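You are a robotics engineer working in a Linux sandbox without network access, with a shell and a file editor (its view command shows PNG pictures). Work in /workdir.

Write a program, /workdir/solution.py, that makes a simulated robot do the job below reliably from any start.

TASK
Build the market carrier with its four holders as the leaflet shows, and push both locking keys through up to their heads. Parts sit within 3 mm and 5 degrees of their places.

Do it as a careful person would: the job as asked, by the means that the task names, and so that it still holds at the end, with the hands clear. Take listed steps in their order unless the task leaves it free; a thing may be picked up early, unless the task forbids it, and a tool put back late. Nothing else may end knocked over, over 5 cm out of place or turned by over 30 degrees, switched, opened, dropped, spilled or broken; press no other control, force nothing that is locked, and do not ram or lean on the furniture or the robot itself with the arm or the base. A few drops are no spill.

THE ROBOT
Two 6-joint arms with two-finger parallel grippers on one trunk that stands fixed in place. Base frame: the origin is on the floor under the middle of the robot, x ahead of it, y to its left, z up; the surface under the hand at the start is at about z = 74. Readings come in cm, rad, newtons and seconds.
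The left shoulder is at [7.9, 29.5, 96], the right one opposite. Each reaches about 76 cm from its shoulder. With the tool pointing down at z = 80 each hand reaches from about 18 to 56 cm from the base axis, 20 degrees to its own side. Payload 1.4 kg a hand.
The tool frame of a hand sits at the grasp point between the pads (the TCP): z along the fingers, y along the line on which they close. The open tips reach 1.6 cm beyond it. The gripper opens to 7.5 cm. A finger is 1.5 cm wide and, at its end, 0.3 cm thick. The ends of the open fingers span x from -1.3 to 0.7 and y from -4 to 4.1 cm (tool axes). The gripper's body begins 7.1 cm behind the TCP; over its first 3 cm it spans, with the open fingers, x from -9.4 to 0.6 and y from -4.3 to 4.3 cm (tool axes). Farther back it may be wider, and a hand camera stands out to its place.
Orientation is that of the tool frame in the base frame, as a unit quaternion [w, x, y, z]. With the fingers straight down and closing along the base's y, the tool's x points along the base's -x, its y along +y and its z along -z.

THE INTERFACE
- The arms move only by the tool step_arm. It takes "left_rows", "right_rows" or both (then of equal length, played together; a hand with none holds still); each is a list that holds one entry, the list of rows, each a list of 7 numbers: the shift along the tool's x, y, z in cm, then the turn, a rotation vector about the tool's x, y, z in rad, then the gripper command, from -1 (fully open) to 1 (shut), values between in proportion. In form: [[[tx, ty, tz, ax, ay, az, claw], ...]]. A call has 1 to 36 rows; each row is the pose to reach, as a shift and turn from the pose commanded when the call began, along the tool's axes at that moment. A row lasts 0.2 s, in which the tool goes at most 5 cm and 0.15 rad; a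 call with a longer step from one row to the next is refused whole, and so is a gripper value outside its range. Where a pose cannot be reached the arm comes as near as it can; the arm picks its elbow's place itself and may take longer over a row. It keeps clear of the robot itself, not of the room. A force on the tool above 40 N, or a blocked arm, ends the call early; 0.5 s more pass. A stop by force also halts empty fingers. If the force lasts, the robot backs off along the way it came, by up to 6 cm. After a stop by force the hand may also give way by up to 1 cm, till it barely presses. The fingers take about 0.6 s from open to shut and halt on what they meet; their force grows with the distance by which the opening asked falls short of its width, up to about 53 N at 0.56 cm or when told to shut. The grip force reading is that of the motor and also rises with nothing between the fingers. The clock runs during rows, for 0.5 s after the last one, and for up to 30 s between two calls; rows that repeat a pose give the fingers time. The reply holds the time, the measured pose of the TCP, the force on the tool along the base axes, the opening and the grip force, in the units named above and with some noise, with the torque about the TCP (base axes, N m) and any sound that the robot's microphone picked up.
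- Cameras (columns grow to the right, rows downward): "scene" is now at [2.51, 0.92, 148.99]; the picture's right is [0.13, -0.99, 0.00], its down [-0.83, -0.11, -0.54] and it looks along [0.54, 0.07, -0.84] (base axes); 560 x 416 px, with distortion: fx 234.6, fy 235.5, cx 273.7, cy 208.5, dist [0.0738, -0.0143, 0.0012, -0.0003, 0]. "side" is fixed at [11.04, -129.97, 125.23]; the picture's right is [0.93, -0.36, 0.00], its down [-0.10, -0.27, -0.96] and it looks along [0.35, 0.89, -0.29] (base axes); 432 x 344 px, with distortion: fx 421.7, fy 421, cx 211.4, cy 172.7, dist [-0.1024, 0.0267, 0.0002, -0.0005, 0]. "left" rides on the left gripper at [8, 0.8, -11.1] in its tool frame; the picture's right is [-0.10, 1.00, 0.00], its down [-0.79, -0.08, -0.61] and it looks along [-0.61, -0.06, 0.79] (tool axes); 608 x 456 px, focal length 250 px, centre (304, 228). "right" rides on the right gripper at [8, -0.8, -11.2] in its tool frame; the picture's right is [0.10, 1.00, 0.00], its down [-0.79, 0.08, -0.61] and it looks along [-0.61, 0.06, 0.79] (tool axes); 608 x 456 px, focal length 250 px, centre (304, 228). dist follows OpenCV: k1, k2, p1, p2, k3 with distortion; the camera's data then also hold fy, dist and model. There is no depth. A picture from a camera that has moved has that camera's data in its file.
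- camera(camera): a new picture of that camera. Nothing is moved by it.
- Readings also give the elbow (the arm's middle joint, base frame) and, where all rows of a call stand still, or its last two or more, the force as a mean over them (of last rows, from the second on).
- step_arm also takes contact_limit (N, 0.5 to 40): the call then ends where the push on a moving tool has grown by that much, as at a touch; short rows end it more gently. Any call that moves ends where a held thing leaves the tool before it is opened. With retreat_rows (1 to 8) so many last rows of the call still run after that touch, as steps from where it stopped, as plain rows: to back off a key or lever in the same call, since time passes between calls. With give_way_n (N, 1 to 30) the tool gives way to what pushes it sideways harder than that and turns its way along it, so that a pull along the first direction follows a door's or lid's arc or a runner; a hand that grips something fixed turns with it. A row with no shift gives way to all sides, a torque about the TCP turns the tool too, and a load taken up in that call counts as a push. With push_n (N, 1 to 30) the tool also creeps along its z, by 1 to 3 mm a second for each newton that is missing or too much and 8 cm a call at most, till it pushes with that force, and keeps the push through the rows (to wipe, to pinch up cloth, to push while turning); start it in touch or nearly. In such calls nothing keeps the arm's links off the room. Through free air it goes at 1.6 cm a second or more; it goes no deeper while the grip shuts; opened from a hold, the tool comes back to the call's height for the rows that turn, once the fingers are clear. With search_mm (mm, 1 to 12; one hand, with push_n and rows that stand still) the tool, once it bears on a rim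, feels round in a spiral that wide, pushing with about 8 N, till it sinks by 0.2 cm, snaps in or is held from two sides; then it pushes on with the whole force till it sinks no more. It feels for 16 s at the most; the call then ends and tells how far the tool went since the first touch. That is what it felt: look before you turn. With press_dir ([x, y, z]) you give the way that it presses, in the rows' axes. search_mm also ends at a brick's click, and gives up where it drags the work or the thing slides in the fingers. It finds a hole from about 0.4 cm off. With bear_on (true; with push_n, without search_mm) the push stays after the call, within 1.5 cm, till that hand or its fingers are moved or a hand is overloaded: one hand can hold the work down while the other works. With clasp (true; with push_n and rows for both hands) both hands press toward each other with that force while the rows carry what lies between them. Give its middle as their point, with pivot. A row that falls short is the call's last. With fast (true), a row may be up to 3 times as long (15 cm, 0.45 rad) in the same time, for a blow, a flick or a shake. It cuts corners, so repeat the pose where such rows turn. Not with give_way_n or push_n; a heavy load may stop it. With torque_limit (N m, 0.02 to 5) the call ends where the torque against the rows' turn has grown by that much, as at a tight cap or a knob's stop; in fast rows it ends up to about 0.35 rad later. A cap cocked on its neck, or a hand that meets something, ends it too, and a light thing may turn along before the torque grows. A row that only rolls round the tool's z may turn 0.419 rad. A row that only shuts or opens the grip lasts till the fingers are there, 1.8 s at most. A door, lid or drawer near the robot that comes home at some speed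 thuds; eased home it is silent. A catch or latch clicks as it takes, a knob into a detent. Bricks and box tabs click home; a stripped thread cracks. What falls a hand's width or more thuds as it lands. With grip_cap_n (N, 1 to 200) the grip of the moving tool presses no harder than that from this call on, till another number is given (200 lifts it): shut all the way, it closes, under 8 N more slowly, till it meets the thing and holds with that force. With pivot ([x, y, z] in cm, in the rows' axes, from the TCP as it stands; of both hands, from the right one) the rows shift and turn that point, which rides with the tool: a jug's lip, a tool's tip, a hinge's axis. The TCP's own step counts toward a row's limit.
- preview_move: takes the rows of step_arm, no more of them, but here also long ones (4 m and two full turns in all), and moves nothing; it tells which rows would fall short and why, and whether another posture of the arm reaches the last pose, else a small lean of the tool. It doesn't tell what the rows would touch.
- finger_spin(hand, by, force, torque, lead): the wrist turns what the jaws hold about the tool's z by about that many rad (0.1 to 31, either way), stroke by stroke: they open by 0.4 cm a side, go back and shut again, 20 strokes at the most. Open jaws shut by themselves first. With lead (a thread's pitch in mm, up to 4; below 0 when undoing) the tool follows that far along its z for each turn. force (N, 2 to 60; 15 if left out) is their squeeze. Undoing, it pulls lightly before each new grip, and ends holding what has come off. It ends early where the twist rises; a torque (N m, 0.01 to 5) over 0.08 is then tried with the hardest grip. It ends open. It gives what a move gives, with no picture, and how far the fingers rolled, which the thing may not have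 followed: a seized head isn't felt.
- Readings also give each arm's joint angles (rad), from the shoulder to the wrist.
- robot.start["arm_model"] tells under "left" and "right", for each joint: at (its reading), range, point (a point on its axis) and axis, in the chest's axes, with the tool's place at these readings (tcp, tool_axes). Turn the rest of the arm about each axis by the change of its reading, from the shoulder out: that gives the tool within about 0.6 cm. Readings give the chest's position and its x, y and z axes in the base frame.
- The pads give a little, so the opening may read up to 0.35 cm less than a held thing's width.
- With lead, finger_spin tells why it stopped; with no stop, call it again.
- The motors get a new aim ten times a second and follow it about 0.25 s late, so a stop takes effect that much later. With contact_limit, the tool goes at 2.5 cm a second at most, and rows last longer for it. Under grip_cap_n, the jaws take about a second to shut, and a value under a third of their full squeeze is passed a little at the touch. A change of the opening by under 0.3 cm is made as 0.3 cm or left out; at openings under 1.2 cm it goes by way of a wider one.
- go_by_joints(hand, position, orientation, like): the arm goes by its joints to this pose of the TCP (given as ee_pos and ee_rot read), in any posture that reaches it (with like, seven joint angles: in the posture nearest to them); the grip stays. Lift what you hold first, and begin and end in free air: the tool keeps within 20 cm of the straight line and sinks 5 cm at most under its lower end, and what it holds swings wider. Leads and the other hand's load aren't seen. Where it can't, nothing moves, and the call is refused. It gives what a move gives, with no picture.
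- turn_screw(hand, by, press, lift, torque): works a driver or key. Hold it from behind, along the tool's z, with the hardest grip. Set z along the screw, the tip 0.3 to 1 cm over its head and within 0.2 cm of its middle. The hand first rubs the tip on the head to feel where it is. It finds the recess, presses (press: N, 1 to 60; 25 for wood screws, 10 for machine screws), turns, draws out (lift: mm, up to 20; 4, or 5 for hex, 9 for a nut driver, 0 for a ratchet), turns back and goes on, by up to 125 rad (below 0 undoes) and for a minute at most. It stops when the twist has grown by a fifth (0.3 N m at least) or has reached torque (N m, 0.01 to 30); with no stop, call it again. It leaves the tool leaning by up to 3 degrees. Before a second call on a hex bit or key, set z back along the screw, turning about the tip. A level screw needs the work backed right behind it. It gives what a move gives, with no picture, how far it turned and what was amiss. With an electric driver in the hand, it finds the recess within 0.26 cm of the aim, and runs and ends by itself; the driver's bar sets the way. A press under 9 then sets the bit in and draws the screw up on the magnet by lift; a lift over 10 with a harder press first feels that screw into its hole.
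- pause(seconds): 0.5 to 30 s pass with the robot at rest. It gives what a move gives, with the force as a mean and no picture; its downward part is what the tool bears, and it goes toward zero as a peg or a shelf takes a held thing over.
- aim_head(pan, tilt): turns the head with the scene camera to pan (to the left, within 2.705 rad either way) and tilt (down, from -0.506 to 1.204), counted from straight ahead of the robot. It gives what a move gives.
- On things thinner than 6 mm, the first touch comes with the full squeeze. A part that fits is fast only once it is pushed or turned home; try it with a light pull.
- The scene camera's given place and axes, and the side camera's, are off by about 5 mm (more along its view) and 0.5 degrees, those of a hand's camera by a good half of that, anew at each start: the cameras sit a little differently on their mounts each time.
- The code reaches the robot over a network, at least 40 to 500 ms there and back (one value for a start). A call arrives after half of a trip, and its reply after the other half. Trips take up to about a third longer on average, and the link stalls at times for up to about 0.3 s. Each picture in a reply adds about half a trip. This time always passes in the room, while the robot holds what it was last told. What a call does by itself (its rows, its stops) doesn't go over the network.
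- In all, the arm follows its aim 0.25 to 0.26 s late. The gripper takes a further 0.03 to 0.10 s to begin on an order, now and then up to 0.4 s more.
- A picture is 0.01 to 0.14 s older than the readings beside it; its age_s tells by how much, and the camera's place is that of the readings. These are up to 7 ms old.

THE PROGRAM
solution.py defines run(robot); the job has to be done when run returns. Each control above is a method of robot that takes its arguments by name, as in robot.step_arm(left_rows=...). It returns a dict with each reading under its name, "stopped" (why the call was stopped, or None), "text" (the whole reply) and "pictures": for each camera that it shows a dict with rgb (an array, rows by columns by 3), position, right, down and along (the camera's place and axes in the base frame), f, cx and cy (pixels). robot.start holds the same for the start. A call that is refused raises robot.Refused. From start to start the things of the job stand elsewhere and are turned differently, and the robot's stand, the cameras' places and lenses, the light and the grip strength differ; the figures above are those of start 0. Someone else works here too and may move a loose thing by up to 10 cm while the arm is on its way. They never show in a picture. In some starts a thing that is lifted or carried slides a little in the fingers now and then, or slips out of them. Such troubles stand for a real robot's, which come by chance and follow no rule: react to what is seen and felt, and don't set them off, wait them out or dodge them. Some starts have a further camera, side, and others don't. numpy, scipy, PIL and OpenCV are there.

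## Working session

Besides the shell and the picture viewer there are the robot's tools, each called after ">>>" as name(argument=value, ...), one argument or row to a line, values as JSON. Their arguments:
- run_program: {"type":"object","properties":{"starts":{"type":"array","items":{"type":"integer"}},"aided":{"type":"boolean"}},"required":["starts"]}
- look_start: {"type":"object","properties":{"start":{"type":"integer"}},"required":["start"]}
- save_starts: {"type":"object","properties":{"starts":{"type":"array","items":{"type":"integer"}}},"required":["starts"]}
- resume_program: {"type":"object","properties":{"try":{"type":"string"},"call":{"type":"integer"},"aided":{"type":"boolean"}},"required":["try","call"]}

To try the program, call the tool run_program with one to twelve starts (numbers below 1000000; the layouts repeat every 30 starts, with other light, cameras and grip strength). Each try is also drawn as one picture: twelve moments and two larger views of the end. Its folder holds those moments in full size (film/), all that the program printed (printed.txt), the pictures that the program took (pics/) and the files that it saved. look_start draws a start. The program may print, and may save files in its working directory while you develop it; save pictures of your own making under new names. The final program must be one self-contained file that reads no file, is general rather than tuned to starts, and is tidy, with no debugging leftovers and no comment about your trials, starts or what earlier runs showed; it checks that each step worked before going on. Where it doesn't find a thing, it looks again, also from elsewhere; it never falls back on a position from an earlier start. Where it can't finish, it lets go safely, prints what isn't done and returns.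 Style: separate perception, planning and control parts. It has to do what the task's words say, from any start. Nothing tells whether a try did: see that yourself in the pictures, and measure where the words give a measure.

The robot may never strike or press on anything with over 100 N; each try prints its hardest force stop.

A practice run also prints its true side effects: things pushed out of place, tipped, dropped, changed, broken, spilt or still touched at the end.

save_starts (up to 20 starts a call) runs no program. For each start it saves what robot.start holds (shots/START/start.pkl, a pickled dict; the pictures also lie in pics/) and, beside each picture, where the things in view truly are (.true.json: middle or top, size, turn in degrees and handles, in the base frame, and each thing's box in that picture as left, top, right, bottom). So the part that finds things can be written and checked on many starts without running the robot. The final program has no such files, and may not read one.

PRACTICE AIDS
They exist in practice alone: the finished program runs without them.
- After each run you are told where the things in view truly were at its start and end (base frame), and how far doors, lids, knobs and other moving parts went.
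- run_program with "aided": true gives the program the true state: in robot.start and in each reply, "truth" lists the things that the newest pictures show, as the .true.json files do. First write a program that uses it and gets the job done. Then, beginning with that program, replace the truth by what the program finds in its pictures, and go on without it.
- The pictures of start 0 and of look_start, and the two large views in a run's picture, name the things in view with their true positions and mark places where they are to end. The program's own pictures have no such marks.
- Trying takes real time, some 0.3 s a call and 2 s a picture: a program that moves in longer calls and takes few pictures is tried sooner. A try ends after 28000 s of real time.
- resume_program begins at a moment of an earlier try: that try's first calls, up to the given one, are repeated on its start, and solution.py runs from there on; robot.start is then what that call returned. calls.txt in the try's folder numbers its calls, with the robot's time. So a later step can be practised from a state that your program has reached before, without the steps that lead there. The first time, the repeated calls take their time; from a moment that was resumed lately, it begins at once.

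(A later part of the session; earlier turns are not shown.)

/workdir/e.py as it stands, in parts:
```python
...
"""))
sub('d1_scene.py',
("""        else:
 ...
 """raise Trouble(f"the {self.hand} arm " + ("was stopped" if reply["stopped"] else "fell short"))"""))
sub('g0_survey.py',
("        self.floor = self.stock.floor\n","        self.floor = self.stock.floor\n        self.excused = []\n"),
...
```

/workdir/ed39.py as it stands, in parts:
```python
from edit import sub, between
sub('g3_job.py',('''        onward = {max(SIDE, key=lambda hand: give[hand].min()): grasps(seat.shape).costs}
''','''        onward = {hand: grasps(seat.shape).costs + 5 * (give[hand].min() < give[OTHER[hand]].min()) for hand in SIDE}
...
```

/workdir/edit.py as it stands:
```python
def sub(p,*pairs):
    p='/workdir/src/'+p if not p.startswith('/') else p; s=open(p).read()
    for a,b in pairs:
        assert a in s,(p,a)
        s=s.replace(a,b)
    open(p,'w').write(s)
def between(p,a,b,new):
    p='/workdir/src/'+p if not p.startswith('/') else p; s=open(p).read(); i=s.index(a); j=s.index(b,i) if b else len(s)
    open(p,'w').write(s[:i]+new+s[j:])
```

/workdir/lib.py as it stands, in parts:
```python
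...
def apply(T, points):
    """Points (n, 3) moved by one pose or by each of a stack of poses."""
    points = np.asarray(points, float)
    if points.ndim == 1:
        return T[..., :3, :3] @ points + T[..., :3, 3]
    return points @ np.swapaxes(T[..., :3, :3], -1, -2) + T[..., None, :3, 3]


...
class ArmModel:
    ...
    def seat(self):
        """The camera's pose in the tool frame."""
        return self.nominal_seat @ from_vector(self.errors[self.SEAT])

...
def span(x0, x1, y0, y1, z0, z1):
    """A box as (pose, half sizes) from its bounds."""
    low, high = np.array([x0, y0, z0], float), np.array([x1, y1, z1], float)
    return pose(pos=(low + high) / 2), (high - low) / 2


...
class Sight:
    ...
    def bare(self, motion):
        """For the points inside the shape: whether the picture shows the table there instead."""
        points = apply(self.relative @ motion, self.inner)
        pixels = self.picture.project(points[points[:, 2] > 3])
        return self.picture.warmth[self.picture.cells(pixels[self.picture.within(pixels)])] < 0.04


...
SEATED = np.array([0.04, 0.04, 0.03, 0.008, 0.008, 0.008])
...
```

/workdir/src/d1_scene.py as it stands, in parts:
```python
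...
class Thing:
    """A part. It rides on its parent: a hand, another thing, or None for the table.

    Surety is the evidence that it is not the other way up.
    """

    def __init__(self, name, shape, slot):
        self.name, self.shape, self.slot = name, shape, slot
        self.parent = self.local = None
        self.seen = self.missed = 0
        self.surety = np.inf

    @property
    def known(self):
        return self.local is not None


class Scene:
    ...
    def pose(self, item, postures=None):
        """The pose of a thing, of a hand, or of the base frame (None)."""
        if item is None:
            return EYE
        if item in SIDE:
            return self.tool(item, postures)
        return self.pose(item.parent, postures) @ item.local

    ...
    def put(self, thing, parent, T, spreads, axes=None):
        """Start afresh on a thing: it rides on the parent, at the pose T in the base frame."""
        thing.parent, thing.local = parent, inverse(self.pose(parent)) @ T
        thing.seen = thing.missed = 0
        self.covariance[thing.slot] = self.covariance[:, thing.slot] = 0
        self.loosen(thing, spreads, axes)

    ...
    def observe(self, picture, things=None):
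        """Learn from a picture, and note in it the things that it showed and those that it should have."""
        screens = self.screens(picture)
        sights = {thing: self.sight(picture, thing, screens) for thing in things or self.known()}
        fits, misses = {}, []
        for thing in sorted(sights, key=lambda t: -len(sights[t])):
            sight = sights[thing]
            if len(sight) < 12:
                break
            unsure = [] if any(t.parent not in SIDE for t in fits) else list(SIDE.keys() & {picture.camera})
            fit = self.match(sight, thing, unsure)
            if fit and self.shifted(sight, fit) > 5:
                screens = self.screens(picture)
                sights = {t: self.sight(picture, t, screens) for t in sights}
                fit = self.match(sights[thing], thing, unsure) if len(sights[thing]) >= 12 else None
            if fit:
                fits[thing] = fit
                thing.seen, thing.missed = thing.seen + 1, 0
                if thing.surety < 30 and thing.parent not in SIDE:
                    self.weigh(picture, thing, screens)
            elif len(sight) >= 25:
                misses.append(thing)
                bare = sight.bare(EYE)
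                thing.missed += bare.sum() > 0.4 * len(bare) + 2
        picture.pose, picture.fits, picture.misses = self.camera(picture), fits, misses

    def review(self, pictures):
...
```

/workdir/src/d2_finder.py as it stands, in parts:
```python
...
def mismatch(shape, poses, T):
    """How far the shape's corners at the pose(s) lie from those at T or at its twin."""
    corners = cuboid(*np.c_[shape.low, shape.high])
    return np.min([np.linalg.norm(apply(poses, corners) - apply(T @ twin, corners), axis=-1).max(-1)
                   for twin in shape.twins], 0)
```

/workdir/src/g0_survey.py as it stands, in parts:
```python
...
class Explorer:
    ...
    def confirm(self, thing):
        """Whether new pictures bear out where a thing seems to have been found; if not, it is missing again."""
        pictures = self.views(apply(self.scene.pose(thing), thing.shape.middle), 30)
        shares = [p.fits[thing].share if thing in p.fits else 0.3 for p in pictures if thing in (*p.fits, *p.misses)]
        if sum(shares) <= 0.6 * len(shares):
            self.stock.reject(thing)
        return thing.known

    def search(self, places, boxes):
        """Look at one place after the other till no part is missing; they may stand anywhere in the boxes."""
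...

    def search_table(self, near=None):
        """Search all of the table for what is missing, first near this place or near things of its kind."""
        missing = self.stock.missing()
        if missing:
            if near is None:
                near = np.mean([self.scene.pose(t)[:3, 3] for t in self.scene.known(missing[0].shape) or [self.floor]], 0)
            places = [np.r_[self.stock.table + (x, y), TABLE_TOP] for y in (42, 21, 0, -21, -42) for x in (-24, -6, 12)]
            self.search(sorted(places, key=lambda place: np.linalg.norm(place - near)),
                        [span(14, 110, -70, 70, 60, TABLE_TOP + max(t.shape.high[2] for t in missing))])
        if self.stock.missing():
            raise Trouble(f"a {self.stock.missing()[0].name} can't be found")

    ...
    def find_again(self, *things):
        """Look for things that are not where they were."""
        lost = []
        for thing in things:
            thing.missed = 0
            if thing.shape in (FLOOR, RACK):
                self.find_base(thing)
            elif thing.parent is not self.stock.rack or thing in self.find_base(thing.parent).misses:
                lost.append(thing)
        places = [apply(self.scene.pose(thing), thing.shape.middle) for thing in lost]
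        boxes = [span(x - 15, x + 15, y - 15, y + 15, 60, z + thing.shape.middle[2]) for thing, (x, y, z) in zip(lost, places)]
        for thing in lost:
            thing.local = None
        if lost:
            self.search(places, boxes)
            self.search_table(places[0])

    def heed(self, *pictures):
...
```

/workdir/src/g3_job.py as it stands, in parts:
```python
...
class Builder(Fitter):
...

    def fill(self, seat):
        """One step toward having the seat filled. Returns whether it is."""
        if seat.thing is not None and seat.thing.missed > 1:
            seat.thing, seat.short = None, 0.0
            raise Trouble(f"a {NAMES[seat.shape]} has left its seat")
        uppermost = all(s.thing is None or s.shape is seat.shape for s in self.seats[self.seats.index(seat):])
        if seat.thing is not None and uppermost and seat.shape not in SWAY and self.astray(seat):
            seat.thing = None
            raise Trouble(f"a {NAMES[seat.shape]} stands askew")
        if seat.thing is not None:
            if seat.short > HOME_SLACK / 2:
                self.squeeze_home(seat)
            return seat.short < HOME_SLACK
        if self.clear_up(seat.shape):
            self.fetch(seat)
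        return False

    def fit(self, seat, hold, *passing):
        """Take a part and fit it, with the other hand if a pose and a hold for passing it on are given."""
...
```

```bash
cd /workdir && python3 - <<'EOF'
from edit import sub
sub('d1_scene.py',
('''    Surety is the evidence that it is not the other way up.
''','''    Surety is the evidence that it is not the other way up. Missed counts the latest pictures that showed
    the bare table in its place, and doubt grows with each picture that fails to show it.
'''),
('''        self.seen = self.missed = 0
        self.surety''','''        self.seen = self.missed = self.doubt = 0
        self.surety'''),
('''                thing.seen, thing.missed = thing.seen + 1, 0
''','''                thing.seen, thing.missed, thing.doubt = thing.seen + 1, 0, max(thing.doubt - (fit.hits >= 20), 0)
'''),
('''                thing.missed += bare.sum() > 0.4 * len(bare) + 2
''','''                thing.missed += bare.sum() > 0.4 * len(bare) + 2
                thing.doubt = min(thing.doubt + 1, 5)
'''))
sub('g0_survey.py',
('''    def search_table(self, near=None):''','''    def search_round(self, poses):
        """Look for these things round the poses that they had. Returns their places."""
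        places = [apply(T, thing.shape.middle) for thing, T in poses.items()]
        for thing in poses:
            thing.local = None
        self.search(places, [span(x - 15, x + 15, y - 15, y + 15, 60, z + t.shape.middle[2]) for t, (x, y, z) in zip(poses, places)])
        return places

    def search_table(self, near=None):'''),
('''        lost = []
        for thing in things:''','''        lost = {}
        for thing in things:'''),
('''                lost.append(thing)
        places = [apply(self.scene.pose(thing), thing.shape.middle) for thing in lost]
        boxes = [span(x - 15, x + 15, y - 15, y + 15, 60, z + thing.shape.middle[2]) for thing, (x, y, z) in zip(lost, places)]
        for thing in lost:
            thing.local = None
        if lost:
            self.search(places, boxes)
            self.search_table(places[0])
''','''                lost[thing] = self.scene.pose(thing)
        if lost:
            self.search_table(self.search_round(lost)[0])
'''))
sub('g3_job.py',
('''    def fill(self, seat):
        """One step toward having the seat filled. Returns whether it is."""
        if seat.thing is not None and seat.thing.missed > 1:
''','''    def found_elsewhere(self, thing):
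        """Look closely for a fitted part. Returns whether it turns up away from its seat; else it counts as hidden there."""
        T = self.scene.pose(thing)
        if not self.confirm(thing):
            self.search_round({thing: T})
            if not thing.known or mismatch(thing.shape, self.scene.pose(thing), T) < 0.5:
                self.scene.put(thing, self.floor, T, SEATED, T)
        thing.doubt = 0
        return thing.parent is not self.floor

    def fill(self, seat):
        """One step toward having the seat filled. Returns whether it is."""
        if seat.thing is not None and (seat.thing.missed > 1 or (seat.thing.doubt > 2 and self.found_elsewhere(seat.thing))):
'''))
EOF
grep -n "def mismatch" -A12 src/*.py; cat src/d2_finder.py
```

```text
src/d2_finder.py:295:def mismatch(shape, poses, T):
src/d2_finder.py-296-    """How far the shape's corners at the pose(s) lie from those at T or at its twin."""
src/d2_finder.py-297-    corners = cuboid(*np.c_[shape.low, shape.high])
src/d2_finder.py-298-    return np.min([np.linalg.norm(apply(poses, corners) - apply(T @ twin, corners), axis=-1).max(-1)
src/d2_finder.py-299-                   for twin in shape.twins], 0)
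# ======================================================================================
# Perception: finding parts whose places aren't known
# ======================================================================================

class Outlook:
    """A picture made ready for a search: how deep it sees, and where it shows nothing but table."""

    CELL, FAR = 4, 160.0

    def __init__(self, scene, picture):
        self.picture, self.pose = picture, picture.pose
        self.screens = [s for group in scene.screens(picture).values() for s in group]
        grid = np.stack(np.meshgrid(*[np.arange(self.CELL / 2, n + self.CELL / 2, self.CELL) for n in picture.size]), -1)
        self.ends = apply(self.pose, picture.rays(grid) * self.FAR)
        self.depth = np.full(grid.shape[:2], self.FAR)
        self.cover(scene.robot_screens(picture))
        robot = cv2.dilate(np.uint8(self.depth < self.FAR), np.ones((3, 3)))
        robot = np.kron(robot, np.ones((self.CELL, self.CELL)))[:picture.size[1], :picture.size[0]] > 0
        self.bareness = np.float16(cv2.distanceTransform(np.uint8((picture.warmth < 0.045) & ~robot), cv2.DIST_L2, 3).clip(0, 999))
        self.cover(scene.furniture + [(t.shape, scene.pose(t, picture.postures), 0.1) for t in scene.known()])

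    def cover(self, screens):
        for solid, T, margin in screens:
            back = inverse(T)
            entry = solid.entry(apply(back, self.pose[:3, 3]), apply(back, self.ends), margin)
            self.depth = np.minimum(self.depth, entry.reshape(self.depth.shape) * self.FAR)

    def locate(self, points):
        """Pixels and depths of points in the base frame, and whether the picture has them in sight."""
        back = np.float32(inverse(self.pose))
        local = (np.float32(points).reshape(-1, 3) @ back[:3, :3].T + back[:3, 3]).reshape(points.shape)
        pixels = self.picture.project(local)
        framed = self.picture.within(pixels) & (local[..., 2] > 3)
        rows, columns = self.picture.cells(pixels)
        return pixels, local[..., 2], framed, framed & (local[..., 2] < self.depth[rows // self.CELL, columns // self.CELL])


class Relief:
    """Points in space on which the hand cameras' pictures agree, found by laying them on one level plane after the other."""

    CELL, RISE, WINDOW = 0.14, 0.25, 2.2

    def __init__(self, outlooks, bounds):
        (x0, x1), (y0, y1) = bounds
        self.cells = np.float32(np.meshgrid(np.arange((x1 - x0) / self.CELL), np.arange((y1 - y0) / self.CELL)))
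        views = [(outlook, self.maps(outlook)) for outlook in outlooks if outlook.picture.camera in SIDE]
        best, heights = np.zeros((2, *self.cells.shape[1:]))
        for z in np.arange(TABLE_TOP - 0.25, TABLE_TOP + 26, self.RISE):
            agreement = self.agreement(views, np.array([[self.CELL, 0, x0], [0, self.CELL, y0], [0, 0, z], [0, 0, 1]]))
            best, heights = np.maximum(best, agreement), np.where(agreement > best, z, heights)
        points = np.stack([x0 + self.CELL * self.cells[0], y0 + self.CELL * self.cells[1], heights], -1)
        self.points = points[(best > 0.55) & (heights > TABLE_TOP + 0.4)]

    @staticmethod
    def maps(outlook):
        level = np.log(outlook.picture.blurred(0.6) + 14).mean(2)
        depth = np.kron(outlook.depth, np.ones((outlook.CELL, outlook.CELL)))[:len(level), :len(level[0])]
        return np.float32(np.dstack([level - cv2.GaussianBlur(level, (0, 0), 2.5), depth, outlook.bareness]))

    def agreement(self, views, plane):
        """The mean correlation of the pictures' textures on the plane; 0 where they look through it at the table."""
        total, energy, count, against = np.zeros((4, *self.cells.shape[1:]), np.float32)
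        for outlook, maps in views:
            local = np.float32(inverse(outlook.pose) @ plane)[:3]
            texture, depth, bareness = cv2.split(cv2.warpPerspective(maps, outlook.picture.matrix @ local, total.shape[::-1],
                                                                     flags=cv2.INTER_LINEAR | cv2.WARP_INVERSE_MAP))
            deep = local[2, 0] * self.cells[0] + local[2, 1] * self.cells[1] + local[2, 2]
            shown = (deep > 8) & (deep < np.minimum(depth + 1, 65))
            texture *= shown / np.sqrt(cv2.GaussianBlur(texture * texture, (0, 0), self.WINDOW) + 0.008 ** 2)
            total += texture
            energy += texture * texture
            count += shown
            against += shown & (bareness > 3)
        correlation = (total * total - energy) / np.maximum(count * (count - 1), 6)
        return cv2.GaussianBlur(correlation, (0, 0), self.WINDOW) * (against <= count // 6)

    def explain(self, solid, T):
        near = np.flatnonzero(np.linalg.norm(self.points - apply(T, solid.middle), axis=1) < solid.radius + 1)
        self.points = np.delete(self.points, near[solid.distance(apply(inverse(T), self.points[near])) < 0.55], 0)

    def heaps(self):
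        """The largest groups of points that lie close together, thinned out."""
        points = self.points[np.unique(np.floor(self.points / 0.35), axis=0, return_index=True)[1]]
        if not len(points):
            return []
        tree = cKDTree(points)
        labels = connected_components(tree.sparse_distance_matrix(tree, 1.6, output_type="coo_matrix"))[1]
        sizes = np.bincount(labels)
        return [points[labels == label] for label in np.argsort(-sizes)[:4] if sizes[label] >= 15]


GRAIN = 0.25
FLIPS = np.array([EYE, *(turn(axis, angle) for axis in range(3) for angle in np.arange(1, 4) * np.pi / 2)])


@functools.cache
def distance_field(shape):
    """The corner of a grid around the shape, and at each of its points the distance's slope and the distance."""
    corner = shape.low - 2.5
    grid = np.stack(np.meshgrid(*[np.arange(a, b + 2.5, GRAIN) for a, b in zip(corner, shape.high)], indexing="ij"), -1)
    distance = np.array([shape.distance(slab.reshape(-1, 3)).reshape(slab.shape[:2]) for slab in grid])
    return corner, np.float32(np.stack([*np.gradient(distance, GRAIN), distance], -1))


def surface_near(shape, points):
    """For points in the shape's frame: the normal of the surface next to each, and the distance from it."""
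    corner, field = distance_field(shape)
    cells = np.clip(np.round((points - corner) / GRAIN).astype(int), 0, np.subtract(field.shape[:3], 1))
    near = field[cells[..., 0], cells[..., 1], cells[..., 2]]
    return near[..., :3], near[..., 3] + (near[..., :3] * (points - corner - GRAIN * cells)).sum(-1)


def nestled(shape, poses, heap, reach):
    """The poses after one step toward the heap's points within reach, and how many of them each had met."""
    local = apply(inverse(poses), heap)
    normals, distances = surface_near(shape, local)
    weights = np.maximum(1 - (distances / reach) ** 2, 0) ** 2 * ((normals * poses[:, None, 2, :3]).sum(-1) > -0.45)
    rows = np.concatenate([normals, np.cross(local - shape.middle, normals)], -1)
    weighted = np.swapaxes(rows * weights[..., None], 1, 2)
    damping = np.diag(np.repeat((0.3, 0.1 * shape.radius ** 2), 3))
    steps = np.linalg.solve(weighted @ rows + damping, weighted @ distances[..., None])[..., 0]
    return poses @ shift(*shape.middle) @ from_vector(steps) @ shift(*-shape.middle), weights.sum(1)


def draped(shape, heap, rng, count=3000):
    """Poses at which the shape's upper side meets the heap of points, from random beginnings."""
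    heap = heap[spread_out(heap, 120)]
    tilts = rng.normal(size=(count, 3)) * rng.choice((0.1, 0.35, 1.0), (count, 1))
    poses = (turn(2, rng.uniform(0, 2 * np.pi, count)) @ from_vector(np.c_[0 * tilts, tilts])
             @ rng.choice(shape.rests, count))
    poses[:, :3, 3] += rng.choice(heap, count) - (poses @ np.c_[rng.choice(shape.edges, count), np.ones(count)][..., None])[:, :3, 0]
    for reach in (2.0, 2.0, 1.4, 1.0, 0.8, 0.6, 0.5, 0.45, 0.45):
        poses, met = map(np.concatenate, zip(*[nestled(shape, batch, heap, reach) for batch in np.array_split(poses, 8)]))
        poses = poses[np.argsort(-met)[:max(600, int(0.8 * len(poses)))]]
    return poses


@functools.cache
def template(shape):
    """Some edge points of a shape, directions to see it from, and which points show from each."""
    chosen = spread_out(shape.edges, int(30 + 6 * shape.radius))
    sides = unit(np.random.default_rng(0).normal(size=(2000, 3)))
    sides = sides[spread_out(sides, 120)]
    shown = np.array([np.isinf(shape.entry(shape.middle + 60 * side, shape.edges[chosen])) for side in sides])
    return shape.edges[chosen], shape.directions[chosen], sides, shown


class Finder:
    """Searches some pictures for parts: by colour or relief first, then by edges, then by a close fit."""

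    STEP = 0.6

    def __init__(self, scene, pictures, bounds, rejected=()):
        self.scene, self.bounds, self.rejected = scene, bounds, rejected
        self.outlooks = [Outlook(scene, picture) for picture in pictures]
        self.grid = np.stack(np.meshgrid(*[np.arange(a, b, self.STEP) for a, b in bounds], [0.0], indexing="ij"), -1)[:, :, 0]
        self.layers = {}

    def admit(self, thing):
        """A thing that has just been found hides what is behind it."""
        screens = [(thing.shape, self.scene.pose(thing), -0.01)]
        for outlook in self.outlooks:
            outlook.cover(screens)
            outlook.screens += screens
        self.layers = {}

    def layer(self, height):
        """For the grid at about this height: the share of pictures that show unexplained wood; -inf where none can be."""
        index = round(height / self.STEP)
        if index not in self.layers:
            points = self.grid + UP * index * self.STEP
            framed, against, shown, support = np.zeros((4, *self.grid.shape[:2]))
            for outlook in self.outlooks:
                pixels, deep, inside, in_sight = outlook.locate(points)
                cells = outlook.picture.cells(pixels)
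                framed += inside
                against += inside & (outlook.bareness[cells] > 1 + 0.7 * outlook.picture.focal[0] / np.maximum(deep, 3))
                shown += in_sight
                explained = outlook.depth[cells[0] // outlook.CELL, cells[1] // outlook.CELL] < outlook.FAR
                support += in_sight * np.clip((outlook.picture.warmth[cells] - 0.04) / 0.1, 0, 1) * (1 - 0.55 * explained)
            possible = against <= framed // 6
            for thing in self.scene.known():
                local = apply(inverse(self.scene.pose(thing)), points[possible])
                possible[possible] = ((local < thing.shape.low + 0.5) | (local > thing.shape.high - 0.5)).any(1)
            self.layers[index] = np.float32(np.where(possible, support / (shown + 0.5), -np.inf))
        return self.layers[index]

    def candidates(self, shape, rest):
        """Poses of the resting shape that the pictures' colours allow."""
        middle = apply(rest, shape.middle)
        rest = shift(-middle[0], -middle[1], TABLE_TOP) @ rest
        reach = np.linalg.norm(apply(rest, shape.corners)[:, :2], axis=1).max()
        sweep = np.pi if len(shape.twins) > 1 and abs(rest[2, 2]) > 0.99 else 2 * np.pi
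        border, (rows, columns) = int(reach / self.STEP) + 2, self.grid.shape[:2]
        layers = [np.pad(self.layer(z), border, constant_values=-np.inf) for z in apply(rest, shape.inner)[:, 2]]
        turned = turn(2, np.linspace(0, sweep, int(sweep * reach / 0.8) + 1, endpoint=False)) @ rest
        offsets = np.round(apply(turned, shape.inner)[..., :2] / self.STEP).astype(int) + border
        merits = np.array([sum(layer[i:i + rows, j:j + columns] for layer, (i, j) in zip(layers, row)) for row in offsets])
        best = np.flatnonzero(merits > 0.3 * len(layers))
        best = best[np.argsort(-merits.flat[best])[:8000]]
        which, row, column = np.unravel_index(best, merits.shape)
        return turn(2, np.zeros(len(best)), self.grid[row, column]) @ turned[which]

    def relief(self):
        return Relief(self.outlooks, self.bounds)

    def solids(self):
        return [(t.shape, self.scene.pose(t)) for t in self.scene.known()] + [item[:2] for item in self.scene.furniture]

    def sunk(self, shape, poses):
        """How deep the shape at each pose would lie in the table or in a known thing."""
        points = apply(poses, np.vstack([shape.inner, shape.spheres[::2, :3]]))
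        depths = TABLE_TOP - points[..., 2].min(1)
        for thing in self.scene.known():
            T = self.scene.pose(thing)
            near = np.linalg.norm(apply(poses, shape.middle) - apply(T, thing.shape.middle), axis=1) < shape.radius + thing.shape.radius
            if near.any():
                depths[near] = np.maximum(depths[near], -surface_near(thing.shape, apply(inverse(T), points[near]))[1].min(1))
        return depths

    def perches(self, shape):
        """Poses of the shape, in any attitude and on anything, that the relief and the pictures' edges suggest."""
        for solid, T in self.solids():
            self.relief.explain(solid, T)
        rng, middle, sunk = self.scene.rng, shift(*shape.middle), functools.partial(self.sunk, shape)
        poses = np.vstack([np.zeros((0, 4, 4))] + [draped(shape, heap, rng) for heap in self.relief.heaps()])
        for count, step in ((80, 0.45), (40, 0.3), (20, 0.2), (10, 0.12)):
            poses = poses[in_batches(sunk, poses, 500) < 0.3 + step]
            poses = distinct(shape, poses[np.argsort(-self.likeness(shape, poses, 2))], 1.0, count)
            moves = np.vstack([FLIPS, from_vector(step * shape.wobble * rng.normal(size=(60, 6)))])
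            poses = (poses[:, None] @ middle @ moves @ inverse(middle)).reshape(-1, 4, 4)
        return poses[sunk(poses) < 0.45]

    def likeness(self, shape, poses, every):
        points, directions, sides, shown = template(shape)
        out = np.zeros(len(poses))
        for i in range(0, len(poses), 600):
            T = poses[i:i + 600]
            here, beyond = apply(T, points[::every]), apply(T, (points + 0.1 * directions)[::every])
            for outlook in self.outlooks:
                pixels, deep, _, in_sight = outlook.locate(here)
                tangents = outlook.locate(beyond)[0] - pixels
                side = (apply(inverse(T), outlook.pose[:3, 3]) - shape.middle) @ sides.T
                near = outlook.picture.nearness(pixels, tangents, 2.0)
                out[i:i + 600] += ((near - 0.35) * in_sight * shown[side.argmax(1), ::every]).sum(1)
        return out

    def fit(self, shape, T, spreads, own_axes=False):
        """The close fit of the shape near T, with these spreads along the base's axes or its own: (pose, fit)."""
        sights = [s for o in self.outlooks for s in [Sight(o.picture, o.pose, shape, T, o.screens)] if len(s) >= 6]
        if not sights:
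            return T, None
        rows = adjoint(shift(*shape.middle) if own_axes else inverse(T) @ shift(*apply(T, shape.middle))) * spreads
        fit = Fit(sights, rows @ rows.T, self.scene.rng)
        return T @ from_vector(fit.motion), fit

    def ruled_out(self, shape, T):
        """Whether the shape at T would stand in another thing, or on nothing, or where it has turned out not to be."""
        return (any(solid.distance(apply(inverse(place) @ T, shape.inner)).min() < -0.15 for solid, place in self.solids())
                or self.sunk(shape, T[None])[0] < -0.9
                or any(other is shape and mismatch(shape, T, place) < 2 for other, place in self.rejected))

    def judged(self, shape, poses, *freedom):
        """Yields (merit, pose) for those of the likeliest poses that stand a close fit."""
        likeness = self.likeness(shape, poses, 1)
        for start in distinct(shape, poses[np.argsort(-likeness)[:(likeness > 0).sum()]], 1.3, 6):
            T, fit = self.fit(shape, start, *freedom)
            if fit and fit.count >= 30 and fit.share > 0.55 and fit.stands() and not self.ruled_out(shape, T):
                yield fit.hits - 0.5 * fit.count, T

    def find(self, shape, anyhow=False):
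        """Yields poses at which the pictures show the shape, standing or anyhow, the clearest first. Admit each before the next."""
        poses = np.vstack([self.candidates(shape, rest) for rest in (shape.rests if anyhow else shape.rests[:1])])
        poses = poses[np.argsort(-self.likeness(shape, poses, 3))[:1200]]
        while True:
            found = list(self.judged(shape, poses, np.array([0.35, 0.35, 0.08, 0.01, 0.01, 0.5 / shape.radius])))
            if anyhow:
                found += self.judged(shape, self.perches(shape), 0.15 * shape.wobble, True)
            if not found:
                return
            T = max(found, key=lambda item: item[0])[1]
            yield T
            poses = poses[np.linalg.norm(apply(poses, shape.middle) - apply(T, shape.middle), axis=1) > 1.5]


def distinct(shape, poses, apart, count):
    """The first so many of the poses that are this far apart."""
    kept = np.zeros((0, 4, 4))
    while len(poses) and len(kept) < count:
        kept, poses = np.vstack([kept, poses[:1]]), poses[mismatch(shape, poses, poses[0]) > apart]
    return kept


def mismatch(shape, poses, T):
    """How far the shape's corners at the pose(s) lie from those at T or at its twin."""
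    corners = cuboid(*np.c_[shape.low, shape.high])
    return np.min([np.linalg.norm(apply(poses, corners) - apply(T @ twin, corners), axis=-1).max(-1)
                   for twin in shape.twins], 0)
```

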